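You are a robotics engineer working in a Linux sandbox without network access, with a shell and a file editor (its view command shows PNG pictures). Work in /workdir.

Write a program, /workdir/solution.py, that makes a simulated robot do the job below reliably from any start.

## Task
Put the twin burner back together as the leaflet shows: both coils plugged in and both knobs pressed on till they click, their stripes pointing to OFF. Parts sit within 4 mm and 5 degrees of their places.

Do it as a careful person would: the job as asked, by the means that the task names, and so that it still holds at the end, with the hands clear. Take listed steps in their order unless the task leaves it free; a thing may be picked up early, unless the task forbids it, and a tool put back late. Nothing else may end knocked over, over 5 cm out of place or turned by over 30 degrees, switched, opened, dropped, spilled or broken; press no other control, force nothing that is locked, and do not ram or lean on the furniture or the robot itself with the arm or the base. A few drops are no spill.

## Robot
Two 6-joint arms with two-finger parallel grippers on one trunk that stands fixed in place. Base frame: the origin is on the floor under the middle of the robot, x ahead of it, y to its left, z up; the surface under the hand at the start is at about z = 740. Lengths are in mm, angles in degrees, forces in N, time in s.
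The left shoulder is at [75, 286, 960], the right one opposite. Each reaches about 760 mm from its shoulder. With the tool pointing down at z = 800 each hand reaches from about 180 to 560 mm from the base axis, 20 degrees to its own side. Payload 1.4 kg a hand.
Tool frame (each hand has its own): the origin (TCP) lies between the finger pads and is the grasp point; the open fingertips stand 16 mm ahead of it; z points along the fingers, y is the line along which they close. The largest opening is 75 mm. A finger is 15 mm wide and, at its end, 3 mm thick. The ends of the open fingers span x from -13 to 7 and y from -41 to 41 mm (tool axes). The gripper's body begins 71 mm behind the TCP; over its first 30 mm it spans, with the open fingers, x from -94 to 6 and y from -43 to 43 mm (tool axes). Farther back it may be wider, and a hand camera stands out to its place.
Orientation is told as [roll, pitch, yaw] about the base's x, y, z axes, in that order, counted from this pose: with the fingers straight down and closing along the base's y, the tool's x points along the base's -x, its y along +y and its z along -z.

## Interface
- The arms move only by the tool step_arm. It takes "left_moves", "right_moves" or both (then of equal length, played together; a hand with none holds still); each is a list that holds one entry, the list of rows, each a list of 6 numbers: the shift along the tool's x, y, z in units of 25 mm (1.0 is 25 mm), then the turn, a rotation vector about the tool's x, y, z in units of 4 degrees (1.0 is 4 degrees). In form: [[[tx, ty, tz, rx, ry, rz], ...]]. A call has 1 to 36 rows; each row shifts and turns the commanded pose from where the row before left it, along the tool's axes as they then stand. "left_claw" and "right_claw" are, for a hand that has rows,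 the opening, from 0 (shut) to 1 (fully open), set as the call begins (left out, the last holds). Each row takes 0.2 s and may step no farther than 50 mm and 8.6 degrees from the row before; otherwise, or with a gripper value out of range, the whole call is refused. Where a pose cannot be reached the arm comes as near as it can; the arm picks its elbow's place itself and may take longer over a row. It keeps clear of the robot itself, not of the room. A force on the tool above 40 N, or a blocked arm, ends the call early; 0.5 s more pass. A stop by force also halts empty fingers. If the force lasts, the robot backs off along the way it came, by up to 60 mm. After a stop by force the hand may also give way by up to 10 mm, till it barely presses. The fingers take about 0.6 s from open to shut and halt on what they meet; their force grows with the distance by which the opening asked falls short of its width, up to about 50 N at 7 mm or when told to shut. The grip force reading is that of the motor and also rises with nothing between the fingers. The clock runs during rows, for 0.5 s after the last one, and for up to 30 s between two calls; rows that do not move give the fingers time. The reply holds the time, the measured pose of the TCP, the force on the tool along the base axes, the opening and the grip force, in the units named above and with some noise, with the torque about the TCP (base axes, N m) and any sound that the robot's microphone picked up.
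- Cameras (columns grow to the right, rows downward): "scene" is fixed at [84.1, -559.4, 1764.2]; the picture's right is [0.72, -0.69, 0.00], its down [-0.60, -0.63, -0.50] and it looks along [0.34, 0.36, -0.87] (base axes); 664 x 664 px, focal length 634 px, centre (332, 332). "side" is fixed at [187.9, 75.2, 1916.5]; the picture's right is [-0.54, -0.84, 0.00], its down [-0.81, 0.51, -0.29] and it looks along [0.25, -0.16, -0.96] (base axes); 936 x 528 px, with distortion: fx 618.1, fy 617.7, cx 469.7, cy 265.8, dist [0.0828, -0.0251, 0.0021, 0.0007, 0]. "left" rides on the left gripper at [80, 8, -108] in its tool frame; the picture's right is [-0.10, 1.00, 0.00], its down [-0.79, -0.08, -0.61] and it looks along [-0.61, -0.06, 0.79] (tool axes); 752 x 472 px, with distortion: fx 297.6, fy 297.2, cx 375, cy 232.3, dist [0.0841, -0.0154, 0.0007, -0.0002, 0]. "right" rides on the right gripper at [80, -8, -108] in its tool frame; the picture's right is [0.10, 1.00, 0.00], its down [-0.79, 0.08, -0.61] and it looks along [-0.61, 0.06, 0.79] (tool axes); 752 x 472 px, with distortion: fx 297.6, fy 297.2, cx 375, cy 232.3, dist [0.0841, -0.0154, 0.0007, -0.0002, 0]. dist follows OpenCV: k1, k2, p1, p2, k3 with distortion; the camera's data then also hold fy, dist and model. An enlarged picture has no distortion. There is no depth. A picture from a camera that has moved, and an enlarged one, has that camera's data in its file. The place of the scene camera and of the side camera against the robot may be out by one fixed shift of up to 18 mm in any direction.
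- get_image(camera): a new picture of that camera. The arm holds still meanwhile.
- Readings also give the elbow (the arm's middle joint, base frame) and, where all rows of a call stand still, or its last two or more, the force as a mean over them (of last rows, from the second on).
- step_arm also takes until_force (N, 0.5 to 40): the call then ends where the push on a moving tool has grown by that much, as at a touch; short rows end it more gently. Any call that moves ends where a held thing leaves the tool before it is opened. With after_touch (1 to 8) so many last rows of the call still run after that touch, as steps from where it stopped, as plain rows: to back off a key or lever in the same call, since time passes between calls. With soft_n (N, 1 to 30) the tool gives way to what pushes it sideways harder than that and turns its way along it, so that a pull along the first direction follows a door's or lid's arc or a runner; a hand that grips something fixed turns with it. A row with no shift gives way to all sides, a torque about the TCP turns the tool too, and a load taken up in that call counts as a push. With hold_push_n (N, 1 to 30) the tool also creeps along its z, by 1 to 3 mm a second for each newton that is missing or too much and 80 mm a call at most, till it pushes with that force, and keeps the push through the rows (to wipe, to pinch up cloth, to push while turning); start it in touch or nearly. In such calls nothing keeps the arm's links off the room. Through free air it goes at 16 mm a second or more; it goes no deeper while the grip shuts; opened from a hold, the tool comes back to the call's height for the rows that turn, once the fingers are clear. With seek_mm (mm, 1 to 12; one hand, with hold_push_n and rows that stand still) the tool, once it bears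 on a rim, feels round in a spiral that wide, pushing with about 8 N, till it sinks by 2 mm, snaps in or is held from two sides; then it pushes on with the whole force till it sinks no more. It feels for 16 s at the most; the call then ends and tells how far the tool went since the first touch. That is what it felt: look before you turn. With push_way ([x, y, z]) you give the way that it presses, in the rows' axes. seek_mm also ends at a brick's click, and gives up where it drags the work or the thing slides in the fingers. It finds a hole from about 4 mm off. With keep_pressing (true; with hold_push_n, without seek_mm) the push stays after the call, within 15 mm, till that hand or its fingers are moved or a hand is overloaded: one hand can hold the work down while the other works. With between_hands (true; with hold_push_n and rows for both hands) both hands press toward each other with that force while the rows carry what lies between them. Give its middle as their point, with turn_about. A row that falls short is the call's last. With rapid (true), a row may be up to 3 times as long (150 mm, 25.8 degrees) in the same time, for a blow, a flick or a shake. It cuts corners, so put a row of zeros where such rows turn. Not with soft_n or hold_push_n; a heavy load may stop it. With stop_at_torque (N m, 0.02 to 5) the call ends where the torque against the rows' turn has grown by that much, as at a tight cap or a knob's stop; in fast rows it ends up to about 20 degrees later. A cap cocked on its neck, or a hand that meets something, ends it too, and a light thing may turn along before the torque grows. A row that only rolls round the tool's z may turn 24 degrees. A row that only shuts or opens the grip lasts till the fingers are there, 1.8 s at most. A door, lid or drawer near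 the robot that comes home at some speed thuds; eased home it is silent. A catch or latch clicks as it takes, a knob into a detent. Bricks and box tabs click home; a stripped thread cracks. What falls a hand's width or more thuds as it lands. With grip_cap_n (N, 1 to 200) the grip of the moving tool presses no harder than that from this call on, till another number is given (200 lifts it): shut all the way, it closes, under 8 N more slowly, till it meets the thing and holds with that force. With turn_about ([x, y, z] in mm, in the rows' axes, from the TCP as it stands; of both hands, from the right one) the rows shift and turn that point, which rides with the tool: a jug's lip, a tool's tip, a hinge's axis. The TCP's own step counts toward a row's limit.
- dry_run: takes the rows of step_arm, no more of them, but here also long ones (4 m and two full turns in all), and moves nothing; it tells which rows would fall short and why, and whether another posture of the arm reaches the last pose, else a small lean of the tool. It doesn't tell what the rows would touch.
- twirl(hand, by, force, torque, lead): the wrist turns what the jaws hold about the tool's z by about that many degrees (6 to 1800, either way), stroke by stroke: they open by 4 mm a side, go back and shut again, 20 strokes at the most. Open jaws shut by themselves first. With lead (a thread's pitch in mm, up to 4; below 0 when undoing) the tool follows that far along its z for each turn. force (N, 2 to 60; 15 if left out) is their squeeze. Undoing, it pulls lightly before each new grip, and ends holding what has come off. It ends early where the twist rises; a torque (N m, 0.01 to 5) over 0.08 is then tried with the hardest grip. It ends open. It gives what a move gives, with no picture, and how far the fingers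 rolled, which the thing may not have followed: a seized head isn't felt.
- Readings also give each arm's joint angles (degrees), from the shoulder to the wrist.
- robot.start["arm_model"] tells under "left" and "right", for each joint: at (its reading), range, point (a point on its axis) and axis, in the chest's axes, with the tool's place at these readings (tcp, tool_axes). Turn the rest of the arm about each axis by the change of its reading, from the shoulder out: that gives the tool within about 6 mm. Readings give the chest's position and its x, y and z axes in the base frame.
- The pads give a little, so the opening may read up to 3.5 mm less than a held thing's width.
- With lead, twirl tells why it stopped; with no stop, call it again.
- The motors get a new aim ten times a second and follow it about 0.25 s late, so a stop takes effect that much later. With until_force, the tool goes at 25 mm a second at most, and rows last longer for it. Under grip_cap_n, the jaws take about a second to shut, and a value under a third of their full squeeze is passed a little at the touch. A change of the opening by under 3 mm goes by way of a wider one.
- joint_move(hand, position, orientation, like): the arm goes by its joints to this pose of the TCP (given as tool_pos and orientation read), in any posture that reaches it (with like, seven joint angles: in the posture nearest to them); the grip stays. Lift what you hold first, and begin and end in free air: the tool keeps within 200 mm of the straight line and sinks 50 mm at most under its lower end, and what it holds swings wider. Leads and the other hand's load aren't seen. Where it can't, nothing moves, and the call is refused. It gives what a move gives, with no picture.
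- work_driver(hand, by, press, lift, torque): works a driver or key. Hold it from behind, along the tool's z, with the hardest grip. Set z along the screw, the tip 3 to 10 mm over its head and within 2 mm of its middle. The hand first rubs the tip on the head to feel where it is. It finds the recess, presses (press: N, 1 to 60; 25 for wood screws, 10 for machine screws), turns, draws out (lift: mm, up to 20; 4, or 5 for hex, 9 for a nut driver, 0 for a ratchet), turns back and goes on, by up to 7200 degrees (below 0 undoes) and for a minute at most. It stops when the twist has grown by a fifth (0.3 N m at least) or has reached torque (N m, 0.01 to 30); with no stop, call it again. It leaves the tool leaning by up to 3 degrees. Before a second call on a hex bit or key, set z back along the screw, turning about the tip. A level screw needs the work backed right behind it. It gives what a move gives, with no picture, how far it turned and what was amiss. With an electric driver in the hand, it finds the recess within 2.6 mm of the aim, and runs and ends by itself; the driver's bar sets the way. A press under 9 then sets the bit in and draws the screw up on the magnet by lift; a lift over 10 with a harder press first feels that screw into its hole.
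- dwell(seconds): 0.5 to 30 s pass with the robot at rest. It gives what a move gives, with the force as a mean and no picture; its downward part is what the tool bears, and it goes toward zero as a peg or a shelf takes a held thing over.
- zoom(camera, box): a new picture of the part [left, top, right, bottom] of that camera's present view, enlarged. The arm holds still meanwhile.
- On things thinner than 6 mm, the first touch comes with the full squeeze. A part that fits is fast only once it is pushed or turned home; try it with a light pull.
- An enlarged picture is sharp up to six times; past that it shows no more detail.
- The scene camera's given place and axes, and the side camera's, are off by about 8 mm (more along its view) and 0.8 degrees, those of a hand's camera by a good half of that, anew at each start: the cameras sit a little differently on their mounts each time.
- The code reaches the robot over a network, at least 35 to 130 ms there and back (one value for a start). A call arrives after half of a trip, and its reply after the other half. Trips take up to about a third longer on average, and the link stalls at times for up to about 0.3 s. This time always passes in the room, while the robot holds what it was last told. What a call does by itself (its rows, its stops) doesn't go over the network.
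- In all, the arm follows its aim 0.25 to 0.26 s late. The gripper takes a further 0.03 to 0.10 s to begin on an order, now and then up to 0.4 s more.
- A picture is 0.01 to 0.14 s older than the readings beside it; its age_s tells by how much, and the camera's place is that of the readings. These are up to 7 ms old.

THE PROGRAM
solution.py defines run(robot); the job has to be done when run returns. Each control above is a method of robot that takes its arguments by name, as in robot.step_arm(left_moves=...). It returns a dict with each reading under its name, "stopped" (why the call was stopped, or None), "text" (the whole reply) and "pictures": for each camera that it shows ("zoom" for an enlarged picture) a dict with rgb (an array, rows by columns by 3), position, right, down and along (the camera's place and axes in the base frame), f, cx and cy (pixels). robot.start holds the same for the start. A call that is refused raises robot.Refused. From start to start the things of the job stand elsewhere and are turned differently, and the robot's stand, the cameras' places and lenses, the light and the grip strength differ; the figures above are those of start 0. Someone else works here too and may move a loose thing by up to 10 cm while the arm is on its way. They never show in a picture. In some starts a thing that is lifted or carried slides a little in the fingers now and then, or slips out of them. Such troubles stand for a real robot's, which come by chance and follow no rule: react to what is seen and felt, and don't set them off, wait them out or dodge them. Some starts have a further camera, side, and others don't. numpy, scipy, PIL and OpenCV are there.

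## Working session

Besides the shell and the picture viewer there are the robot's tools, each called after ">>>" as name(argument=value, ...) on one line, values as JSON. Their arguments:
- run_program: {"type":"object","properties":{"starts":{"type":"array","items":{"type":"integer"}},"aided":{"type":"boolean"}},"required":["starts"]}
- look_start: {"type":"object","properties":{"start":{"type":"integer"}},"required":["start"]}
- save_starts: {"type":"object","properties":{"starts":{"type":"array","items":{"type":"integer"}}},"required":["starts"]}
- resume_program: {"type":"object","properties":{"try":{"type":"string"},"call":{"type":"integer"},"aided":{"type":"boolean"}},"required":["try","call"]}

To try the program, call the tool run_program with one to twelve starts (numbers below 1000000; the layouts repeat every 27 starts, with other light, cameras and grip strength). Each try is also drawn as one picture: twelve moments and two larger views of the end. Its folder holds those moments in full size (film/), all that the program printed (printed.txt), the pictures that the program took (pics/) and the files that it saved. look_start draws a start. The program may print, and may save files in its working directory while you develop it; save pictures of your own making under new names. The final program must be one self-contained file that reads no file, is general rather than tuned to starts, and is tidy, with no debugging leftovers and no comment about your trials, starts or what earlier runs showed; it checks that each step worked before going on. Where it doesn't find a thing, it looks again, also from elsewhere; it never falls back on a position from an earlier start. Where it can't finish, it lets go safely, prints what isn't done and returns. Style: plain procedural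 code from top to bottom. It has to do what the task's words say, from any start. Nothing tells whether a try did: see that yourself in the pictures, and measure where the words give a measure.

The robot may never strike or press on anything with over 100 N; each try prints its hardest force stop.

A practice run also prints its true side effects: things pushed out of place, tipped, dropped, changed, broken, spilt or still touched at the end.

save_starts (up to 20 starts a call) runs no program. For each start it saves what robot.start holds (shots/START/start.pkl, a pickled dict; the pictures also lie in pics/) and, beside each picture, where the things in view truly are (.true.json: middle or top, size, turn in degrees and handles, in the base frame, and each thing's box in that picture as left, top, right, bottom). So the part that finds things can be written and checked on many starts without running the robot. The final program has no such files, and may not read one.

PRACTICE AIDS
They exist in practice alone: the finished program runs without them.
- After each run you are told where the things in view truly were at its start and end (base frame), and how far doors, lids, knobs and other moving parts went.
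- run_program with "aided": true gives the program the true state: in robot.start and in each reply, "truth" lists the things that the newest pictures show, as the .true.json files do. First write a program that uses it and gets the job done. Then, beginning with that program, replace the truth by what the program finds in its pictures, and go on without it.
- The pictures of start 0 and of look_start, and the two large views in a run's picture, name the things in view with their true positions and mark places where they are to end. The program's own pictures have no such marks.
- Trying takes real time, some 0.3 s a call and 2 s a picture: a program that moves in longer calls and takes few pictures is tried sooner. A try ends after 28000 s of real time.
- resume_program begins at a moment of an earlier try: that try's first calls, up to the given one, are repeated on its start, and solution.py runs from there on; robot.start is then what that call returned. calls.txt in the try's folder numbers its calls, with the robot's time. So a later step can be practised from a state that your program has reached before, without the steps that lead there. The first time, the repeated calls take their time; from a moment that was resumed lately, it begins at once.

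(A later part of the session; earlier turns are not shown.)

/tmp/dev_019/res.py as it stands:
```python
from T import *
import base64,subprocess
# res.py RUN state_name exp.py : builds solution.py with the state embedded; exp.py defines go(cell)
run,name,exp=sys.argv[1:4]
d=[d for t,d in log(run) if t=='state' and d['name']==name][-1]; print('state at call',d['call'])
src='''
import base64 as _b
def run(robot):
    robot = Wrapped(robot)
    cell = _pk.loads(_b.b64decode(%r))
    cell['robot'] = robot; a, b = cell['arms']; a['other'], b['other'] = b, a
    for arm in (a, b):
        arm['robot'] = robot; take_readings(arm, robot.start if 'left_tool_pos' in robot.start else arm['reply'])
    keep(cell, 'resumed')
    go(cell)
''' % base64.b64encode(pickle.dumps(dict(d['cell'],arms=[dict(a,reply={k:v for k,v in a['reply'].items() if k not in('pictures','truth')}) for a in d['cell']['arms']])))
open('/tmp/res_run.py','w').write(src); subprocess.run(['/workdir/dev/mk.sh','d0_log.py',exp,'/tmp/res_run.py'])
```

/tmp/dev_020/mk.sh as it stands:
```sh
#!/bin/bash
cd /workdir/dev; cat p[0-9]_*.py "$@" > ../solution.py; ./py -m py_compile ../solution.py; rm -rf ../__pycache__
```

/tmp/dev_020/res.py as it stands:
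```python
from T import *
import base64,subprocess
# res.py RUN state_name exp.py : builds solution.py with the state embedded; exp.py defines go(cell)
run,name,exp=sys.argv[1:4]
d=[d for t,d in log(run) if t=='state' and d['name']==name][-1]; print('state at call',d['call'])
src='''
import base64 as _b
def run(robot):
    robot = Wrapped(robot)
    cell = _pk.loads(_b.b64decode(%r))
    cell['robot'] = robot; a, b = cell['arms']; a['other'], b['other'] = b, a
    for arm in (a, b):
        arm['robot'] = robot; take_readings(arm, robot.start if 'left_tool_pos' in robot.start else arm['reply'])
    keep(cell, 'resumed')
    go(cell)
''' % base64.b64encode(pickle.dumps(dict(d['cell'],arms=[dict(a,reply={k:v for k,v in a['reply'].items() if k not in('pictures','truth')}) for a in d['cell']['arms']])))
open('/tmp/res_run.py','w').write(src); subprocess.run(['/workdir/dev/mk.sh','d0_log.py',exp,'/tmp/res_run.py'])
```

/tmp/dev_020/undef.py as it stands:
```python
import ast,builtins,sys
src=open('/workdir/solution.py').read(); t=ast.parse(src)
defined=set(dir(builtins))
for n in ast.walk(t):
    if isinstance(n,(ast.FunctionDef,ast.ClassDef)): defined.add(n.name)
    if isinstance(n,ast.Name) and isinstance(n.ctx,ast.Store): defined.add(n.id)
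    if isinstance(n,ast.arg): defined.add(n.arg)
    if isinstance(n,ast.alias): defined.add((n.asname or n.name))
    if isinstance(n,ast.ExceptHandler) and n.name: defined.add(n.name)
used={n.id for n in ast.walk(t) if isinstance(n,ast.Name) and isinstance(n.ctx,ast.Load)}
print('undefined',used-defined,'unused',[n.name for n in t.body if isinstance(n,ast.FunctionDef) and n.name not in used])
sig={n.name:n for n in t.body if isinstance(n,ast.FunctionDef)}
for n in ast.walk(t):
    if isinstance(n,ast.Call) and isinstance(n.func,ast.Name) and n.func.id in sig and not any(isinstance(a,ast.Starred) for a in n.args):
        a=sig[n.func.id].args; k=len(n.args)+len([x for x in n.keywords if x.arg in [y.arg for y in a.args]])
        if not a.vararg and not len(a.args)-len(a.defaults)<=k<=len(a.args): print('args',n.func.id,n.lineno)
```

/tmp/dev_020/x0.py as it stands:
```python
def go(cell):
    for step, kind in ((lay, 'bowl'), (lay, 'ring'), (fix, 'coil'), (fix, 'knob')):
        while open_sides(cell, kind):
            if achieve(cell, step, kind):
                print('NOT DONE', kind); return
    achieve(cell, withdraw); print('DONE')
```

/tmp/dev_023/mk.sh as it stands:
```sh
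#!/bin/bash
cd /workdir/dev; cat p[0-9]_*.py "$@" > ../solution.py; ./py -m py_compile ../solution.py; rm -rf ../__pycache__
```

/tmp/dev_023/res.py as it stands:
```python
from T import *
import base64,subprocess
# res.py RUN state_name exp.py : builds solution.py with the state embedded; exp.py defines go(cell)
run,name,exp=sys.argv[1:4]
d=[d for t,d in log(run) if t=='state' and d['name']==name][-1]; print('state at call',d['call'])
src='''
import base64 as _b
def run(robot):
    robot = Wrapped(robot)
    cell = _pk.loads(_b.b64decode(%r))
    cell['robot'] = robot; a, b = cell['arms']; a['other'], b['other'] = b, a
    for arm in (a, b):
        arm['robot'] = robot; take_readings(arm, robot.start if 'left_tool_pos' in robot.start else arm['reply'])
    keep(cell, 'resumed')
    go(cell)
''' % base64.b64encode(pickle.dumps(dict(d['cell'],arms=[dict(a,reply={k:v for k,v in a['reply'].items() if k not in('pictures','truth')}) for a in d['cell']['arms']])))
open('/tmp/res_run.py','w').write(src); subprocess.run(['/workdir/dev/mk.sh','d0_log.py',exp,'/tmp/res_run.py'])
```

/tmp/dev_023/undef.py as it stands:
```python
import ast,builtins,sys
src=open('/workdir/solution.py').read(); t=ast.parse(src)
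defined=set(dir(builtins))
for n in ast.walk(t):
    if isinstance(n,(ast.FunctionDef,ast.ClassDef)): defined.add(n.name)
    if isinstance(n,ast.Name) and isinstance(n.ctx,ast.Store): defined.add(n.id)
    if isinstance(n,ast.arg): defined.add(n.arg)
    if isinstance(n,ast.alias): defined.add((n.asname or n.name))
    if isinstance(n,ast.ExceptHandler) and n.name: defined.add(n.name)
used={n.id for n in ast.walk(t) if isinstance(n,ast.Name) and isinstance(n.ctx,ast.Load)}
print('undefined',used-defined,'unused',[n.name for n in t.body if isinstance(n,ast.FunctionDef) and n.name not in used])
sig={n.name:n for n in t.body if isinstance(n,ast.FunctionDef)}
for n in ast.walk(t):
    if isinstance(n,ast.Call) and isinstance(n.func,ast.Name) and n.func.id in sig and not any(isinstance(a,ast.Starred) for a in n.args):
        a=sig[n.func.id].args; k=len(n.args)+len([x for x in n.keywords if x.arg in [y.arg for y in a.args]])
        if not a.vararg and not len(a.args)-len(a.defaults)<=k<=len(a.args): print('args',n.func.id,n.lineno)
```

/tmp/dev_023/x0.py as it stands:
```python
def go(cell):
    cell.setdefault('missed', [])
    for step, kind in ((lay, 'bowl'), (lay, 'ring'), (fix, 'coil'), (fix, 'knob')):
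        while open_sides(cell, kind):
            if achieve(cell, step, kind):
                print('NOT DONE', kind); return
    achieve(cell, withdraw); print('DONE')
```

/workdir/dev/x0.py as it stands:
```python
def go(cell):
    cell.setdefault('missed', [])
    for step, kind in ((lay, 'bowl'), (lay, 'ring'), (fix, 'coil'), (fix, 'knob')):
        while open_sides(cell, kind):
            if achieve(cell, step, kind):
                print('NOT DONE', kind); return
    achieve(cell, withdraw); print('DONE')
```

>>> resume_program(try="020_start13", call=268, aided=true)

```text
start 13: the program ran to its end; ended at 618 s after 152 calls; force stops 0; side effects: none; picture: runs/021_start13/film.png
truly, at the start (base frame, mm): twin burner base middle [357.0, -40.0, 775.0], turned -90.0 degrees; drip bowl middle [308.0, 402.0, 759.0], turned 172.0 degrees; trim ring middle [578.0, 382.0, 751.0], turned -68.0 degrees; drip bowl middle [309.0, -444.0, 759.0], turned -74.0 degrees; trim ring middle [587.0, -466.0, 751.0], turned 85.0 degrees; heating coil middle [596.0, 87.0, 755.0], turned -90.0 degrees; heat knob middle [519.0, -40.0, 759.0], turned -28.0 degrees; heating coil middle [596.0, -167.0, 755.0], turned -90.0 degrees; heat knob middle [594.0, -66.0, 759.0], turned 4.0 degrees; green cutting board middle [433.0, -402.0, 744.0], turned -95.0 degrees; red cutting board middle [435.0, 311.0, 744.0], turned -90.0 degrees; yellow cutting board middle [600.0, -40.0, 744.0], turned -90.0 degrees
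truly, at the end (base frame, mm): twin burner base middle [357.0, -40.0, 775.0], turned -90.0 degrees; drip bowl middle [356.0, 60.0, 789.0], turned 128.0 degrees; trim ring middle [357.0, 61.0, 802.0], turned -37.0 degrees; drip bowl middle [357.0, -141.0, 789.0], turned -42.0 degrees; trim ring middle [357.0, -140.0, 802.0], turned -157.0 degrees; heating coil middle [372.0, 60.0, 814.0], turned -90.0 degrees; heat knob middle [268.0, -71.0, 810.0], turned -91.0 degrees; heating coil middle [372.0, -140.0, 814.0], turned -90.0 degrees; heat knob middle [268.0, -9.0, 810.0], turned -91.0 degrees; green cutting board middle [435.0, -405.0, 744.0], turned -95.0 degrees; red cutting board middle [435.0, 311.0, 744.0], turned -90.0 degrees; grater crank middle [506.0, -645.0, 752.0], turned 162.0 degrees
DONE
```

```bash
cd /workdir/dev; ./py res.py 020_start55 n3 x0.py
```

```text
state at call 118
```

>>> resume_program(try="020_start55", call=118, aided=true)

```text
start 55: the program ran to its end; ended at 634 s after 300 calls; force stops 0; side effects: none; picture: runs/022_start55/film.png
truly, at the start (base frame, mm): twin burner base middle [364.0, -96.0, 775.0], turned -92.0 degrees; drip bowl middle [337.0, 263.0, 759.0], turned -12.0 degrees; trim ring middle [567.0, 333.0, 752.0], turned 78.0 degrees; drip bowl middle [319.0, -479.0, 759.0], turned 59.0 degrees; trim ring middle [651.0, -504.0, 751.0], turned 8.0 degrees; heating coil middle [646.0, 37.0, 755.0], turned -90.0 degrees; heat knob middle [490.0, -431.0, 759.0], turned -58.0 degrees; heating coil middle [646.0, -217.0, 755.0], turned -90.0 degrees; heat knob middle [728.0, -72.0, 759.0], turned 110.0 degrees; green cutting board middle [478.0, -454.0, 744.0], turned -95.0 degrees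; red cutting board middle [470.0, 273.0, 744.0], turned -88.0 degrees; yellow cutting board middle [650.0, -90.0, 744.0], turned -90.0 degrees
truly, at the end (base frame, mm): twin burner base middle [364.0, -96.0, 775.0], turned -92.0 degrees; drip bowl middle [367.0, 4.0, 789.0], turned -15.0 degrees; trim ring middle [367.0, 4.0, 802.0], turned 83.0 degrees; drip bowl middle [360.0, -195.0, 789.0], turned 101.0 degrees; trim ring middle [361.0, -194.0, 802.0], turned 93.0 degrees; heating coil middle [382.0, 4.0, 814.0], turned -92.0 degrees; heat knob middle [276.0, -62.0, 810.0], turned -93.0 degrees; heating coil middle [376.0, -196.0, 814.0], turned -92.0 degrees; heat knob middle [274.0, -124.0, 810.0], turned -93.0 degrees; green cutting board middle [479.0, -452.0, 744.0], turned -94.0 degrees; red cutting board middle [470.0, 274.0, 744.0], turned -88.0 degrees
DONE
```

```bash
cd /workdir/dev; ./mk.sh d0_log.py; ./py undef.py; rm -rf /tmp/dev_023; cp -r /workdir/dev /tmp/dev_023; ls /workdir/runs | tail -4; df -h /workdir | tail -1; du -sh /workdir/runs
```

```text
undefined set() unused ['truth_of']
020_start55
020_start6
021_start13
022_start55
/dev/vda        252G   11G   71G  13% /
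7.8G	/workdir/runs
```

>>> run_program(starts=[82,29,30,31,32,34,35,36,38,39,41,43], aided=true)

```text
start 82: the program ran to its end; ended at 685 s after 414 calls; force stops 0; side effects: none; picture: runs/023_start82/film.png
truly, at the start (base frame, mm): twin burner base middle [364.0, -96.0, 775.0], turned -92.0 degrees; drip bowl middle [337.0, 263.0, 759.0], turned -13.0 degrees; trim ring middle [567.0, 333.0, 752.0], turned 78.0 degrees; drip bowl middle [319.0, -479.0, 759.0], turned 59.0 degrees; trim ring middle [650.0, -504.0, 751.0], turned 8.0 degrees; heating coil middle [646.0, 37.0, 755.0], turned -90.0 degrees; heat knob middle [490.0, -432.0, 759.0], turned -58.0 degrees; heating coil middle [646.0, -217.0, 755.0], turned -90.0 degrees; heat knob middle [728.0, -72.0, 759.0], turned 110.0 degrees; green cutting board middle [478.0, -454.0, 744.0], turned -95.0 degrees; red cutting board middle [470.0, 273.0, 744.0], turned -88.0 degrees; yellow cutting board middle [650.0, -90.0, 744.0], turned -90.0 degrees
truly, at the end (base frame, mm): twin burner base middle [364.0, -96.0, 775.0], turned -92.0 degrees; drip bowl middle [367.0, 5.0, 789.0], turned -16.0 degrees; trim ring middle [367.0, 5.0, 802.0], turned 69.0 degrees; drip bowl middle [359.0, -197.0, 789.0], turned 99.0 degrees; trim ring middle [360.0, -197.0, 802.0], turned 94.0 degrees; heating coil middle [382.0, 3.0, 814.0], turned -92.0 degrees; heat knob middle [276.0, -62.0, 810.0], turned -91.0 degrees; heating coil middle [376.0, -196.0, 814.0], turned -92.0 degrees; heat knob middle [274.0, -124.0, 810.0], turned -93.0 degrees; green cutting board middle [478.0, -453.0, 744.0], turned -94.0 degrees; red cutting board middle [471.0, 273.0, 744.0], turned -88.0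 degrees; grater crank middle [556.0, -695.0, 752.0], turned 162.0 degrees
coil a move was cut short: stopped in row 2 (left hand): the held thing left the tool; the comm 201
The burner is together.

start 29: the program ran to its end; ended at 626 s after 391 calls; force stops 0; side effects: none; picture: runs/023_start29/film.png
truly, at the start (base frame, mm): twin burner base middle [357.0, 10.0, 775.0], turned -90.0 degrees; drip bowl middle [250.0, 419.0, 759.0], turned 158.0 degrees; trim ring middle [501.0, 447.0, 752.0], turned 155.0 degrees; drip bowl middle [271.0, -387.0, 759.0], turned -113.0 degrees; trim ring middle [555.0, -429.0, 751.0], turned -110.0 degrees; heating coil middle [596.0, 137.0, 755.0], turned -90.0 degrees; heat knob middle [565.0, 29.0, 759.0], turned 41.0 degrees; heating coil middle [596.0, -117.0, 755.0], turned -90.0 degrees; heat knob middle [671.0, 34.0, 759.0], turned -5.0 degrees; red cutting board middle [399.0, 349.0, 744.0], turned -90.0 degrees; green cutting board middle [425.0, -344.0, 744.0], turned -95.0 degrees; yellow cutting board middle [600.0, 10.0, 744.0], turned -90.0 degrees
truly, at the end (base frame, mm): twin burner base middle [357.0, 10.0, 775.0], turned -90.0 degrees; drip bowl middle [357.0, 111.0, 789.0], turned 111.0 degrees; trim ring middle [358.0, 111.0, 802.0], turned 123.0 degrees; drip bowl middle [357.0, -91.0, 789.0], turned -69.0 degrees; trim ring middle [357.0, -91.0, 802.0], turned -111.0 degrees; heating coil middle [372.0, 110.0, 814.0], turned -90.0 degrees; heat knob middle [268.0, 41.0, 810.0], turned -89.0 degrees; heating coil middle [372.0, -90.0, 814.0], turned -90.0 degrees; heat knob middle [268.0, -21.0, 810.0], turned -91.0 degrees; red cutting board middle [401.0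, 349.0, 744.0], turned -90.0 degrees; green cutting board middle [425.0, -344.0, 744.0], turned -95.0 degrees; grater crank middle [506.0, -595.0, 752.0], turned 162.0 degrees; grater housing middle [620.0, -610.0, 816.0], turned -90.0 degrees
knob the knob is not where it was seen 321
The burner is together.

start 30: the program ran to its end; ended at 567 s after 368 calls; force stops 0; side effects: none; picture: runs/023_start30/film.png
truly, at the start (base frame, mm): twin burner base middle [357.0, 60.0, 775.0], turned -90.0 degrees; drip bowl middle [281.0, 498.0, 759.0], turned 118.0 degrees; trim ring middle [595.0, 414.0, 752.0], turned 73.0 degrees; drip bowl middle [256.0, -358.0, 759.0], turned -87.0 degrees; trim ring middle [520.0, -270.0, 752.0], turned 6.0 degrees; heating coil middle [596.0, 187.0, 755.0], turned -90.0 degrees; heat knob middle [545.0, 74.0, 759.0], turned 0.0 degrees; heating coil middle [596.0, -67.0, 755.0], turned -90.0 degrees; heat knob middle [598.0, 45.0, 759.0], turned 132.0 degrees; red cutting board middle [434.0, 422.0, 744.0], turned -96.0 degrees; green cutting board middle [408.0, -281.0, 744.0], turned -92.0 degrees; yellow cutting board middle [600.0, 60.0, 744.0], turned -90.0 degrees
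truly, at the end (base frame, mm): twin burner base middle [357.0, 60.0, 775.0], turned -90.0 degrees; drip bowl middle [357.0, 161.0, 789.0], turned 61.0 degrees; trim ring middle [358.0, 161.0, 802.0], turned 104.0 degrees; drip bowl middle [356.0, -41.0, 789.0], turned -53.0 degrees; trim ring middle [357.0, -41.0, 802.0], turned 23.0 degrees; heating coil middle [372.0, 160.0, 814.0], turned -90.0 degrees; heat knob middle [268.0, 91.0, 810.0], turned -90.0 degrees; heating coil middle [372.0, -40.0, 814.0], turned -90.0 degrees; heat knob middle [268.0, 29.0, 810.0], turned -91.0 degrees; red cutting board middle [434.0, 422.0, 744.0], turned -96.0 degrees; green cutting board middle [408.0, -281.0, 744.0], turned -92.0 degrees; grater crank middle [506.0, -545.0, 752.0], turned 162.0 degrees; grater housing middle [620.0, -560.0, 816.0], turned -90.0 degrees
The burner is together.

start 31: the program ran to its end; ended at 570 s after 381 calls; force stops 0; side effects: none; picture: runs/023_start31/film.png
truly, at the start (base frame, mm): twin burner base middle [357.0, 60.0, 775.0], turned -90.0 degrees; drip bowl middle [272.0, 490.0, 759.0], turned 90.0 degrees; trim ring middle [528.0, 485.0, 752.0], turned -13.0 degrees; drip bowl middle [322.0, -316.0, 759.0], turned -95.0 degrees; trim ring middle [536.0, -381.0, 752.0], turned -30.0 degrees; heating coil middle [596.0, 187.0, 755.0], turned -90.0 degrees; heat knob middle [538.0, 58.0, 759.0], turned 145.0 degrees; heating coil middle [596.0, -67.0, 755.0], turned -90.0 degrees; heat knob middle [671.0, -205.0, 751.0], turned -77.0 degrees; green cutting board middle [416.0, -295.0, 744.0], turned -94.0 degrees; red cutting board middle [414.0, 413.0, 744.0], turned -90.0 degrees; yellow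 cutting board middle [600.0, 60.0, 744.0], turned -90.0 degrees
truly, at the end (base frame, mm): twin burner base middle [357.0, 60.0, 775.0], turned -90.0 degrees; drip bowl middle [356.0, 161.0, 789.0], turned 36.0 degrees; trim ring middle [357.0, 162.0, 802.0], turned -9.0 degrees; drip bowl middle [357.0, -41.0, 789.0], turned -81.0 degrees; trim ring middle [357.0, -41.0, 802.0], turned -29.0 degrees; heating coil middle [372.0, 160.0, 814.0], turned -90.0 degrees; heat knob middle [268.0, 91.0, 810.0], turned -91.0 degrees; heating coil middle [372.0, -40.0, 814.0], turned -90.0 degrees; heat knob middle [268.0, 29.0, 810.0], turned -91.0 degrees; red cutting board middle [414.0, 413.0, 744.0], turned -90.0 degrees; green cutting board middle [416.0, -295.0, 744.0], turned -94.0 degrees; grater crank middle [506.0, -545.0, 752.0], turned 162.0 degrees; grater housing middle [620.0, -560.0, 816.0], turned -90.0 degrees
The burner is together.

start 32: the program ran to its end; ended at 597 s after 376 calls; force stops 0; side effects: none; picture: runs/023_start32/film.png
truly, at the start (base frame, mm): twin burner base middle [357.0, 60.0, 775.0], turned -90.0 degrees; drip bowl middle [282.0, 432.0, 759.0], turned 51.0 degrees; trim ring middle [602.0, 384.0, 752.0], turned -180.0 degrees; drip bowl middle [293.0, -271.0, 759.0], turned -122.0 degrees; trim ring middle [556.0, -360.0, 751.0], turned 142.0 degrees; heating coil middle [596.0, 187.0, 755.0], turned -90.0 degrees; heat knob middle [560.0, 69.0, 759.0], turned 66.0 degrees; heating coil middle [596.0, -67.0, 755.0], turned -90.0 degrees; heat knob middle [667.0, 74.0, 759.0], turned 13.0 degrees; green cutting board middle [428.0, -275.0, 744.0], turned -92.0 degrees; red cutting board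 middle [423.0, 387.0, 744.0], turned -90.0 degrees; yellow cutting board middle [600.0, 60.0, 744.0], turned -90.0 degrees
truly, at the end (base frame, mm): twin burner base middle [357.0, 60.0, 775.0], turned -90.0 degrees; drip bowl middle [357.0, 160.0, 789.0], turned 5.0 degrees; trim ring middle [357.0, 160.0, 802.0], turned 87.0 degrees; drip bowl middle [357.0, -39.0, 789.0], turned -112.0 degrees; trim ring middle [358.0, -40.0, 802.0], turned 143.0 degrees; heating coil middle [372.0, 160.0, 814.0], turned -90.0 degrees; heat knob middle [268.0, 91.0, 810.0], turned -89.0 degrees; heating coil middle [372.0, -40.0, 814.0], turned -90.0 degrees; heat knob middle [268.0, 29.0, 810.0], turned -89.0 degrees; red cutting board middle [424.0, 387.0, 744.0], turned -90.0 degrees; green cutting board middle [428.0, -275.0, 744.0], turned -92.0 degrees; grater crank middle [506.0, -545.0, 752.0], turned 162.0 degrees; grater housing middle [620.0, -560.0, 816.0], turned -90.0 degrees
The burner is together.

start 34: the program ran to its end; ended at 522 s after 349 calls; force stops 0; side effects: none; picture: runs/023_start34/film.png
truly, at the start (base frame, mm): twin burner base middle [357.0, -90.0, 775.0], turned -90.0 degrees; drip bowl middle [345.0, 281.0, 759.0], turned 84.0 degrees; trim ring middle [547.0, 330.0, 751.0], turned -7.0 degrees; drip bowl middle [319.0, -464.0, 759.0], turned 24.0 degrees; trim ring middle [592.0, -474.0, 751.0], turned 115.0 degrees; heating coil middle [596.0, 37.0, 755.0], turned -90.0 degrees; heat knob middle [528.0, -76.0, 759.0], turned -34.0 degrees; heating coil middle [596.0, -217.0, 755.0], turned -90.0 degrees; heat knob middle [593.0, -104.0, 759.0], turned -115.0 degrees; green cutting board middle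 [402.0, -442.0, 744.0], turned -92.0 degrees; red cutting board middle [420.0, 243.0, 744.0], turned -89.0 degrees; yellow cutting board middle [600.0, -90.0, 744.0], turned -90.0 degrees
truly, at the end (base frame, mm): twin burner base middle [357.0, -90.0, 775.0], turned -90.0 degrees; drip bowl middle [356.0, 9.0, 789.0], turned 82.0 degrees; trim ring middle [357.0, 10.0, 802.0], turned 8.0 degrees; drip bowl middle [357.0, -190.0, 789.0], turned 68.0 degrees; trim ring middle [357.0, -189.0, 802.0], turned -142.0 degrees; heating coil middle [372.0, 10.0, 814.0], turned -90.0 degrees; heat knob middle [268.0, -121.0, 810.0], turned -89.0 degrees; heating coil middle [372.0, -190.0, 814.0], turned -90.0 degrees; heat knob middle [268.0, -59.0, 810.0], turned -89.0 degrees; green cutting board middle [403.0, -445.0, 744.0], turned -91.0 degrees; red cutting board middle [420.0, 243.0, 744.0], turned -89.0 degrees; grater crank middle [506.0, -695.0, 752.0], turned 162.0 degrees
bowl the bowl is not where it was seen 34
The burner is together.

start 35: the program ran to its end; ended at 573 s after 367 calls; force stops 0; side effects: none; picture: runs/023_start35/film.png
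truly, at the start (base frame, mm): twin burner base middle [357.0, -40.0, 775.0], turned -90.0 degrees; drip bowl middle [286.0, 370.0, 759.0], turned -59.0 degrees; trim ring middle [533.0, 389.0, 752.0], turned -35.0 degrees; drip bowl middle [293.0, -417.0, 759.0], turned -21.0 degrees; trim ring middle [590.0, -433.0, 750.0], turned -73.0 degrees; heating coil middle [596.0, 87.0, 755.0], turned -90.0 degrees; heat knob middle [574.0, -59.0, 759.0], turned -150.0 degrees; heating coil middle [596.0, -167.0, 755.0], turned -90.0 degrees; heat knob middle [677.0, -30.0, 759.0], turned 87.0 degrees; green cutting board middle [432.0, -368.0, 744.0], turned -90.0 degrees; yellow cutting board middle [600.0, -40.0, 744.0], turned -90.0 degrees; red cutting board middle [408.0, 316.0, 744.0], turned -90.0 degrees
truly, at the end (base frame, mm): twin burner base middle [357.0, -40.0, 775.0], turned -90.0 degrees; drip bowl middle [357.0, 61.0, 789.0], turned -87.0 degrees; trim ring middle [357.0, 61.0, 802.0], turned -48.0 degrees; drip bowl middle [356.0, -140.0, 789.0], turned 25.0 degrees; trim ring middle [356.0, -140.0, 802.0], turned -116.0 degrees; heating coil middle [372.0, 60.0, 814.0], turned -90.0 degrees; heat knob middle [268.0, -71.0, 810.0], turned -91.0 degrees; heating coil middle [372.0, -140.0, 814.0], turned -90.0 degrees; heat knob middle [268.0, -9.0, 810.0], turned -91.0 degrees; red cutting board middle [408.0, 316.0, 744.0], turned -90.0 degrees; green cutting board middle [432.0, -368.0, 744.0], turned -90.0 degrees; grater crank middle [506.0, -645.0, 752.0], turned 162.0 degrees
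The burner is together.

start 36: the program ran to its end; ended at 609 s after 392 calls; force stops 0; side effects: none; picture: runs/023_start36/film.png
truly, at the start (base frame, mm): twin burner base middle [357.0, 10.0, 775.0], turned -90.0 degrees; drip bowl middle [300.0, 347.0, 759.0], turned -66.0 degrees; trim ring middle [543.0, 369.0, 752.0], turned -56.0 degrees; drip bowl middle [302.0, -396.0, 759.0], turned 68.0 degrees; trim ring middle [519.0, -429.0, 752.0], turned -175.0 degrees; heating coil middle [596.0, 137.0, 755.0], turned -90.0 degrees; heat knob middle [603.0, 22.0, 759.0], turned -153.0 degrees; heating coil middle [596.0, -117.0, 755.0], turned -90.0 degrees; heat knob middle [688.0, 7.0, 759.0], turned -93.0 degrees; green cutting board middle [413.0, -351.0, 744.0], turned -97.0 degrees; red cutting board middle [427.0, 356.0, 744.0], turned -90.0 degrees; yellow cutting board middle [600.0, 10.0, 744.0], turned -90.0 degrees
truly, at the end (base frame, mm): twin burner base middle [357.0, 10.0, 775.0], turned -90.0 degrees; drip bowl middle [357.0, 110.0, 789.0], turned -97.0 degrees; trim ring middle [357.0, 110.0, 802.0], turned -43.0 degrees; drip bowl middle [356.0, -89.0, 789.0], turned 96.0 degrees; trim ring middle [357.0, -90.0, 802.0], turned -159.0 degrees; heating coil middle [372.0, 110.0, 814.0], turned -90.0 degrees; heat knob middle [268.0, 41.0, 810.0], turned -89.0 degrees; heating coil middle [372.0, -90.0, 814.0], turned -90.0 degrees; heat knob middle [268.0, -21.0, 810.0], turned -91.0 degrees; green cutting board middle [413.0, -351.0, 744.0], turned -97.0 degrees; red cutting board middle [427.0, 356.0, 744.0], turned -90.0 degrees; grater crank middle [506.0, -595.0, 752.0], turned 162.0 degrees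; grater housing middle [620.0, -610.0, 816.0], turned -90.0 degrees
The burner is together.

start 38: the program ran to its end; ended at 690 s after 416 calls; force stops 0; side effects: none; picture: runs/023_start38/film.png
truly, at the start (base frame, mm): twin burner base middle [307.0, 60.0, 775.0], turned -90.0 degrees; drip bowl middle [211.0, 469.0, 759.0], turned 88.0 degrees; trim ring middle [494.0, 430.0, 752.0], turned -70.0 degrees; drip bowl middle [231.0, -376.0, 759.0], turned -126.0 degrees; trim ring middle [456.0, -291.0, 752.0], turned -89.0 degrees; heating coil middle [546.0, 187.0, 755.0], turned -90.0 degrees; heat knob middle [604.0, -223.0, 751.0], turned 11.0 degrees; heating coil middle [546.0, -67.0, 755.0], turned -90.0 degrees; heat knob middle [595.0, 60.0, 759.0], turned -55.0 degrees; green cutting board middle [363.0, -293.0, 744.0], turned -89.0 degrees; red cutting board middle [375.0, 399.0, 744.0], turned -91.0 degrees; yellow cutting board middle [550.0, 60.0, 744.0], turned -90.0 degrees
truly, at the end (base frame, mm): twin burner base middle [307.0, 60.0, 775.0], turned -90.0 degrees; drip bowl middle [307.0, 161.0, 789.0], turned 31.0 degrees; trim ring middle [307.0, 161.0, 802.0], turned -98.0 degrees; drip bowl middle [306.0, -40.0, 789.0], turned -81.0 degrees; trim ring middle [305.0, -39.0, 802.0], turned -75.0 degrees; heating coil middle [322.0, 160.0, 814.0], turned -90.0 degrees; heat knob middle [218.0, 29.0, 810.0], turned -91.0 degrees; heating coil middle [322.0, -40.0, 814.0], turned -90.0 degrees; heat knob middle [218.0, 91.0, 810.0], turned -91.0 degrees; red cutting board middle [375.0, 398.0, 744.0], turned -91.0 degrees; green cutting board middle [363.0, -292.0, 744.0], turned -89.0 degrees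; grater crank middle [456.0, -545.0, 752.0], turned 162.0 degrees; grater housing middle [570.0, -560.0, 816.0], turned -90.0 degrees
bowl the bowl has slipped out of the fingers 69
coil a move was cut short: stopped in row 3 (left hand): the held thing left the tool; the comm 173
The burner is together.

start 39: the program ran to its end; ended at 562 s after 364 calls; force stops 0; side effects: none; picture: runs/023_start39/film.png
truly, at the start (base frame, mm): twin burner base middle [357.0, 60.0, 775.0], turned -90.0 degrees; drip bowl middle [270.0, 488.0, 759.0], turned -134.0 degrees; trim ring middle [516.0, 425.0, 752.0], turned -83.0 degrees; drip bowl middle [258.0, -282.0, 759.0], turned 57.0 degrees; trim ring middle [467.0, -369.0, 752.0], turned -179.0 degrees; heating coil middle [596.0, 187.0, 755.0], turned -90.0 degrees; heat knob middle [560.0, 66.0, 759.0], turned 21.0 degrees; heating coil middle [596.0, -67.0, 755.0], turned -90.0 degrees; heat knob middle [667.0, 46.0, 759.0], turned 102.0 degrees; green cutting board middle [420.0, -283.0, 744.0], turned -91.0 degrees; red cutting board middle [423.0, 414.0, 744.0], turned -83.0 degrees; yellow cutting board middle [600.0, 60.0, 744.0], turned -90.0 degrees
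truly, at the end (base frame, mm): twin burner base middle [357.0, 60.0, 775.0], turned -90.0 degrees; drip bowl middle [357.0, 160.0, 789.0], turned 167.0 degrees; trim ring middle [356.0, 159.0, 802.0], turned -126.0 degrees; drip bowl middle [356.0, -41.0, 789.0], turned 55.0 degrees; trim ring middle [356.0, -40.0, 802.0], turned -148.0 degrees; heating coil middle [372.0, 160.0, 814.0], turned -90.0 degrees; heat knob middle [268.0, 91.0, 810.0], turned -90.0 degrees; heating coil middle [372.0, -40.0, 814.0], turned -90.0 degrees; heat knob middle [268.0, 29.0, 810.0], turned -91.0 degrees; red cutting board middle [423.0, 414.0, 744.0], turned -83.0 degrees; green cutting board middle [421.0, -282.0, 744.0], turned -91.0 degrees; grater crank middle [506.0, -545.0, 752.0], turned 162.0 degrees; grater housing middle [620.0, -560.0, 816.0], turned -90.0 degrees
The burner is together.

start 41: the program ran to its end; ended at 586 s after 386 calls; force stops 0; side effects: none; picture: runs/023_start41/film.png
truly, at the start (base frame, mm): twin burner base middle [357.0, -40.0, 775.0], turned -90.0 degrees; drip bowl middle [304.0, 378.0, 759.0], turned 151.0 degrees; trim ring middle [582.0, 327.0, 752.0], turned 122.0 degrees; drip bowl middle [277.0, -450.0, 759.0], turned -59.0 degrees; trim ring middle [598.0, -415.0, 752.0], turned -131.0 degrees; heating coil middle [596.0, 87.0, 755.0], turned -90.0 degrees; heat knob middle [562.0, -16.0, 759.0], turned -6.0 degrees; heating coil middle [596.0, -167.0, 755.0], turned -90.0 degrees; heat knob middle [678.0, -50.0, 759.0], turned -99.0 degrees; green cutting board middle [428.0, -386.0, 744.0], turned -94.0 degrees; red cutting board middle [430.0, 285.0, 744.0], turned -90.0 degrees; grater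 crank middle [506.0, -645.0, 752.0], turned 162.0 degrees; yellow cutting board middle [600.0, -40.0, 744.0], turned -90.0 degrees; grater housing middle [620.0, -660.0, 816.0], turned -90.0 degrees
truly, at the end (base frame, mm): twin burner base middle [357.0, -40.0, 775.0], turned -90.0 degrees; drip bowl middle [355.0, 60.0, 789.0], turned 122.0 degrees; trim ring middle [355.0, 59.0, 802.0], turned 60.0 degrees; drip bowl middle [356.0, -140.0, 789.0], turned -12.0 degrees; trim ring middle [355.0, -140.0, 802.0], turned -41.0 degrees; heating coil middle [372.0, 60.0, 814.0], turned -90.0 degrees; heat knob middle [268.0, -71.0, 810.0], turned -91.0 degrees; heating coil middle [372.0, -140.0, 814.0], turned -90.0 degrees; heat knob middle [268.0, -9.0, 810.0], turned -89.0 degrees; green cutting board middle [428.0, -386.0, 744.0], turned -94.0 degrees; red cutting board middle [430.0, 279.0, 744.0], turned -90.0 degrees; grater crank middle [506.0, -645.0, 752.0], turned 162.0 degrees; grater housing middle [620.0, -660.0, 816.0], turned -90.0 degrees
The burner is together.

start 43: the program ran to its end; ended at 628 s after 413 calls; force stops 0; side effects: none; picture: runs/023_start43/film.png
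truly, at the start (base frame, mm): twin burner base middle [357.0, 60.0, 775.0], turned -90.0 degrees; drip bowl middle [312.0, 356.0, 759.0], turned 1.0 degrees; trim ring middle [583.0, 431.0, 752.0], turned 103.0 degrees; drip bowl middle [266.0, -276.0, 759.0], turned 81.0 degrees; trim ring middle [516.0, -374.0, 752.0], turned -161.0 degrees; heating coil middle [596.0, 187.0, 755.0], turned -90.0 degrees; heat knob middle [668.0, 46.0, 759.0], turned 151.0 degrees; heating coil middle [596.0, -67.0, 755.0], turned -90.0 degrees; heat knob middle [404.0, -202.0, 759.0], turned -179.0 degrees; green cutting board middle [402.0, -293.0, 744.0], turned -89.0 degrees; red cutting board middle [430.0, 385.0, 744.0], turned -90.0 degrees; yellow cutting board middle [600.0, 60.0, 744.0], turned -90.0 degrees
truly, at the end (base frame, mm): twin burner base middle [357.0, 60.0, 775.0], turned -90.0 degrees; drip bowl middle [357.0, 161.0, 789.0], turned -30.0 degrees; trim ring middle [358.0, 160.0, 802.0], turned 131.0 degrees; drip bowl middle [356.0, -41.0, 789.0], turned 83.0 degrees; trim ring middle [357.0, -41.0, 802.0], turned -144.0 degrees; heating coil middle [372.0, 160.0, 814.0], turned -90.0 degrees; heat knob middle [268.0, 91.0, 810.0], turned -89.0 degrees; heating coil middle [372.0, -40.0, 814.0], turned -90.0 degrees; heat knob middle [268.0, 29.0, 810.0], turned -91.0 degrees; red cutting board middle [430.0, 385.0, 744.0], turned -90.0 degrees; green cutting board middle [402.0, -292.0, 744.0], turned -89.0 degrees; grater crank middle [506.0, -545.0, 752.0], turned 162.0 degrees; grater housing middle [620.0, -560.0, 816.0], turned -90.0 degrees
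The burner is together.
```

```bash
cd /workdir/dev; ./py tl.py 023_start82 190 204 F | cut -c1-170; echo; ./py tl.py 023_start38 62 72 F | cut -c1-170; echo;  ./py tl.py 023_start38 164 176 F | cut -c1-170
```

```text
190     {'left_claw': 0.56} w 41.9 F [0.38, -1.16, 3.76]  []
190 331 play glide l [442.1 284.9 807.9] err [ 2.1  0.5 -1.4  0.  -0.7 -0.1]
191   view 66 l f404
191     fit measure 0.66 206 [448.8 286.8 748.8] yaw 4.2 tilt 1.2 d [-1.2 -0.3  0.8 -0.5  0.8  0.7]
191     fit measure 0.65 204 [448.8 286.8 748.8] yaw 4.2 tilt 1.2 d [-5.4  0.4  5.7 -0.  -0.  -0. ]
191     fit measure 0.67 209 [448.6 286.8 749. ] yaw 4.2 tilt 1.3 d [ 5.5 -0.4 -5.2 -0.1  0.1 -0. ]
191     fit measure 0.65 204 [448.7 286.8 748.9] yaw 4.2 tilt 1.4 d [-0.3 -0.2 -0.3 -1.9  0.1 -0. ]
191     fit measure 0.66 208 [448.7 286.7 749. ] yaw 4.2 tilt 1.2 d [-0.4 -0.2 -0.2  1.8  0.1 -0. ]
191     fit measure 0.67 210 [448.6 286.8 749.1] yaw 4.2 tilt 1.3 d [-0.2  0.  -0.1 -0.1 -1.8 -0. ]
191     fit measure 0.66 207 [448.8 286.8 748.8] yaw 4.2 tilt 1.1 d [-0.5  0.  -0.4 -0.1  1.9  0. ]
192     {} w 41.9 F [-0.68, -0.39, 3.32]  []
192 338 play glide l [442.9 285.6 780.2] err [ 2.6 -0.3 -0.9  0.2 -0.7  0. ]
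193   view 67 l f416
193     fit measure 0.58 168 [450.  284.8 748.7] yaw 4.2 tilt 1.1 d [ 1.2 -1.9 -0.2 -0.2 -0.  -0. ]
193     fit measure 0.58 169 [451.6 284.8 747.1] yaw 4.2 tilt 0.6 d [-4.4  0.4  3.6 -0.2 -0.5  0. ]
193     fit measure 0.58 168 [448.7 285.  750.1] yaw 4.1 tilt 1.5 d [ 4.4 -0.2 -4.3 -0.1  0.5 -0. ]
193     fit measure 0.55 161 [449.8 285.1 748.8] yaw 4.2 tilt 1.9 d [-0.4  0.  -0.2 -1.   0.1 -0. ]
193     fit measure 0.53 153 [450.3 284.7 748.5] yaw 4.2 tilt 1.2 d [ 0.1 -0.2 -0.5  0.5 -0.1  0. ]
193     fit measure 0.49 140 [448.9 285.  749.5] yaw 4.0 tilt 2.4 d [-1.3 -0.2  0.3  0.3 -0.7 -0.2]
193     fit measure 0.56 164 [451.3 284.9 747.7] yaw 4.3 tilt 1.0 d [ 0.6  0.2 -1.6  0.2  0.7  0.1]
194     {} w 41.9 F [-2.24, -0.66, 3.38]  []
194 345 play settle l [440.9 285.1 776.7] err [-0.4  1.  -0.2  0.1  0.   0.1]
195     {} w 42.0 F [-0.3, 0.86, 5.37]  []
195 347 play glide l [443.1 282.5 766.5] err [ 1.6 -1.5  2.1 -0.1 -0.5 -0.2]
196   view 68 l f383
196     fit measure 0.56 152 [450.6 282.5 748.5] yaw 3.8 tilt 1.0 d [ 0.6 -2.4 -0.2 -0.1 -0.1 -0.4]
196     fit measure 0.54 149 [452.4 282.3 746.8] yaw 3.8 tilt 0.6 d [-4.8  0.3  2.8 -0.1 -0.5 -0. ]
196     fit measure 0.25 67 [446.2 282.8 752.5] yaw 4.0 tilt 1.2 d [ 1.6 -0.  -1.3  0.   0.2  0.2]
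196     fit measure 0.44 120 [451.1 282.7 748.2] yaw 3.8 tilt 2.5 d [ 0.3  0.  -0.6 -0.2  0.  -0. ]
196     fit measure 0.51 139 [450.7 282.3 748.4] yaw 3.8 tilt 1.5 d [-0.1 -0.3 -0.4  0.2 -0.1  0. ]
196     fit measure 0.41 109 [450.5 282.3 748.7] yaw 3.4 tilt 2.9 d [-0.3 -0.5 -0.4  0.1 -0.  -0.4]
196     fit measure 0.53 145 [452.1 282.5 747.6] yaw 4.0 tilt 1.0 d [ 0.8  0.1 -1.5  0.1  0.5  0.2]
196 MSG pick off coil [ 1.   0.7 -0.2  0.  -0.5  0.2] q [  2.7  35.9 109.3  19.6  93.    5.8]
197     {'grip_cap_n': 200, 'left_claw': 0.0} w 25.0 F [0.08, 0.86, 6.6]  []
198     {} w 25.0 F [0.26, 1.02, -7.31]  []
198 356 play glide l [445.1 281.7 785.4] err [ 1.5 -0.4  0.9  0.  -0.7 -0. ]
199   view 69 l f373
199     fit measure 0.68 171 [453.5 282.5 766.6] yaw 3.9 tilt 0.6 d [ 0.4  1.2 -1.1  0.4 -0.3  0.1]
199     fit measure 0.68 171 [453.5 282.5 766.6] yaw 3.9 tilt 0.6 d [ 0.6 -0.  -0.8  0.4 -0.3  0.1]
199     fit measure 0.68 171 [453.5 282.5 766.7] yaw 3.9 tilt 0.6 d [ 0.6  0.9 -0.9  5.2  0.1  1.5]
199     fit measure 0.38 96 [455.1 282.1 771.4] yaw 4.0 tilt 8.3 d [-1.  -0.4  0.4 -1.1 -0.4  0.1]
199 MSG hold coil 0.7 1.7 [-0.1  1.2  1.2 -0.4 -0.3  0.1] w 25.0
200     {} w 0.0 F [-0.6, 1.1, -5.3]  []
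200 360 play glide l [456.5 280.7 863.6] err [11.4 -1.  10.8 -0.3 -2.7 -0.1]
201     {} w 0.0 F [0.3, -1.0, -0.6] stopped in row 2 (left hand): the held thing left the tool; the comman []
201 361 play swing l [454.5 276.4 863.3] err [118.1 274.1   5.    0.3  -2.4   5.7]
201 MSG FAIL coil a move was cut short: stopped in row 2 (left hand): the held thing left the tool; the commanded pose is now the measured one
202     {} w 0.0 F [0.73, -1.29, 0.13]  []
203     {} w 0.4 F [0.15, -0.2, 0.07]  []
204     {'left_claw': 0.0} w 0.0 F [-12.77, 1.57, -1.75]  []
204 365 play swing l [456.6 273.7 881.7] err [-2.9  4.5 -3.5  0.1  1.  -0.2]

62   view 25 r f522
62     fit measure 0.80 97 [ 241.  -375.9  748.5] yaw -0.0 tilt 0.4 d [ 0.4 -0.9 -1.1 -0.2  0.7  0. ]
63     {} w 32.0 F [0.08, -1.75, 3.69]  []
63 134 play glide r [ 275.8 -311.9  796.1] err [ 1.2  1.3 -0.6  0.  -0.6  0.1]
64   view 26 r f497
64     fit measure 0.80 89 [ 242.6 -375.8  748.5] yaw -0.0 tilt 0.4 d [ 1.6  0.1 -0.  -0.4 -0.2  0. ]
65     {} w 32.0 F [0.18, -1.82, 3.9]  []
65 136 play glide r [ 278.  -312.5  782.6] err [ 2.   0.3  0.1  0.2 -0.2 -0. ]
66   view 27 r f472
66     fit measure 0.87 94 [ 243.3 -375.6  748. ] yaw -0.0 tilt 0.6 d [ 0.7  0.2 -0.4 -0.2 -0.1  0. ]
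66 MSG pick off bowl [ 1.4 -0.   0.7  0.4 -0.1 -0. ] q [ -7.2  16.8 136.9  29.2  91.1  21.3]
67     {'grip_cap_n': 200, 'right_claw': 0.0} w 13.9 F [1.15, -1.56, 5.68]  []
68     {} w 0.0 F [-0.64, -1.44, -4.93]  []
68 141 play glide r [ 278.3 -313.2  819.4] err [ 0.3 -0.2  1.9 -0.1 -0.3 -0.1]
69   view 28 r f470
69 MSG FAIL bowl the bowl has slipped out of the fingers
70     {} w 0.0 F [5.39, 1.78, 2.23] stopped in row 1 (right hand): the held thing left the tool; the comma []
71     {} w 0.0 F [-0.09, -0.07, -0.21]  []
72     {} w 0.0 F [-0.9, -1.9, -4.7]  []
72 144 play glide r [ 286.1 -314.   854.1] err [ 7.1 -0.6  0.6 -0.3 -1.6  0.1]

164   view 64 l f376
164     fit measure 0.66 190 [539.5 194.6 749. ] yaw 0.4 tilt 0.5 d [ 0.1 -0.2  0.1  0.1  0.2  0.2]
164     fit measure 0.23 68 [543.7 190.5 742.8] yaw 2.2 tilt 0.1 d [ 0.1  0.5  1.2 -0.4  0.   1.8]
164     fit measure 0.21 60 [536.1 195.  756. ] yaw -0.1 tilt 0.5 d [ 0.5  0.4 -1.4  0.  -0.  -0.5]
164     fit measure 0.55 159 [539.  194.6 749.5] yaw 0.2 tilt 1.5 d [-0.7 -0.2  0.1 -1.   0.1 -0.2]
164     fit measure 0.59 169 [539.1 194.4 749.6] yaw 0.2 tilt 0.6 d [-0.6  0.1  0.3  1.   0.2 -0.2]
164     fit measure 0.52 151 [539.1 194.6 749.2] yaw 0.1 tilt 1.5 d [-0.4  0.  -0.2  0.1 -0.7 -0.3]
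164     fit measure 0.56 163 [539.5 194.6 749.3] yaw 0.7 tilt 1.8 d [-0.7  0.1 -0.4  0.2  0.2  0.3]
165     {} w 42.1 F [-1.67, 1.13, 3.25]  []
165 291 play settle l [530.8 194.  774.6] err [ 0.1 -0.5 -1.6  0.  -0.   0. ]
166     {} w 42.1 F [-2.25, 1.48, 5.34]  []
166 293 play glide l [530.1 195.1 768. ] err [-0.6  0.7  3.3  0.   0.1 -0.2]
167     {} w 42.3 F [-4.48, 2.73, 6.14]  []
167 294 play glide l [530.1 194.9 767.9] err [-0.6  0.5  4.7  0.   0.1 -0.2]
168   view 65 l f349
168     fit measure 0.70 185 [539.9 194.5 748.7] yaw 0.4 tilt 0.5 d [ 0.5 -0.1 -0.3  0.   0.   0. ]
168 MSG pick off coil [-1.1  0.6  1.  -0.   0.  -0.2] q [12.6 53.5 76.1 36.4 91.   9.7]
169     {'grip_cap_n': 200, 'left_claw': 0.0} w 25.4 F [-5.4, 2.02, 5.95]  []
170     {} w 25.5 F [-0.68, 1.03, -6.96]  []
170 299 play glide l [532.7 191.9 787.4] err [ 1.7 -0.7  1.5 -0.1 -0.7 -0. ]
171   view 66 l f340
171     fit measure 0.66 159 [542.3 192.9 768.3] yaw 0.5 tilt 0.7 d [-1.   1.3 -0.5  0.2  0.2  0.1]
171     fit measure 0.66 160 [542.3 193.  768.3] yaw 0.5 tilt 0.7 d [-0.7 -0.   0.2  0.2  0.2  0.1]
171     fit measure 0.67 161 [542.3 192.9 768.3] yaw 0.5 tilt 0.7 d [-0.6  0.7  0.1  5.   0.2  1.5]
171     fit measure 0.66 158 [542.3 192.9 768.3] yaw 0.5 tilt 0.7 d [-3.5  0.7 -3.2  0.2  8.2  0.1]
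171 MSG hold coil 0.7 1.8 [ 1.1  1.3  0.2 -0.2  0.2 -0. ] w 25.5
172     {} w 16.3 F [0.2, 0.3, -4.1]  []
172 303 play glide l [541.9 190.  867.3] err [ 9.3 -1.9 14.2 -0.5 -2.7  0.1]
173     {} w 0.1 F [-10.4, 1.6, -1.4] stopped in row 3 (left hand): the held thing left the tool; the comman []
173 304 play swing l [538.4 184.6 877.7] err [255.   20.5  20.3  -0.9  -4.5   0.2]
173 MSG FAIL coil a move was cut short: stopped in row 3 (left hand): the held thing left the tool; the commanded pose is now the measured one
174     {} w 0.1 F [-12.07, 1.87, -1.54]  []
175     {} w 0.2 F [0.57, 0.33, 0.3]  []
176     {'left_claw': 0.0} w 0.1 F [-15.29, 4.47, -2.88]  []
176 309 play swing l [510.2 189.4 879.8] err [ -2.8   6.1 -12.6   1.    2.7  -0.1]
```

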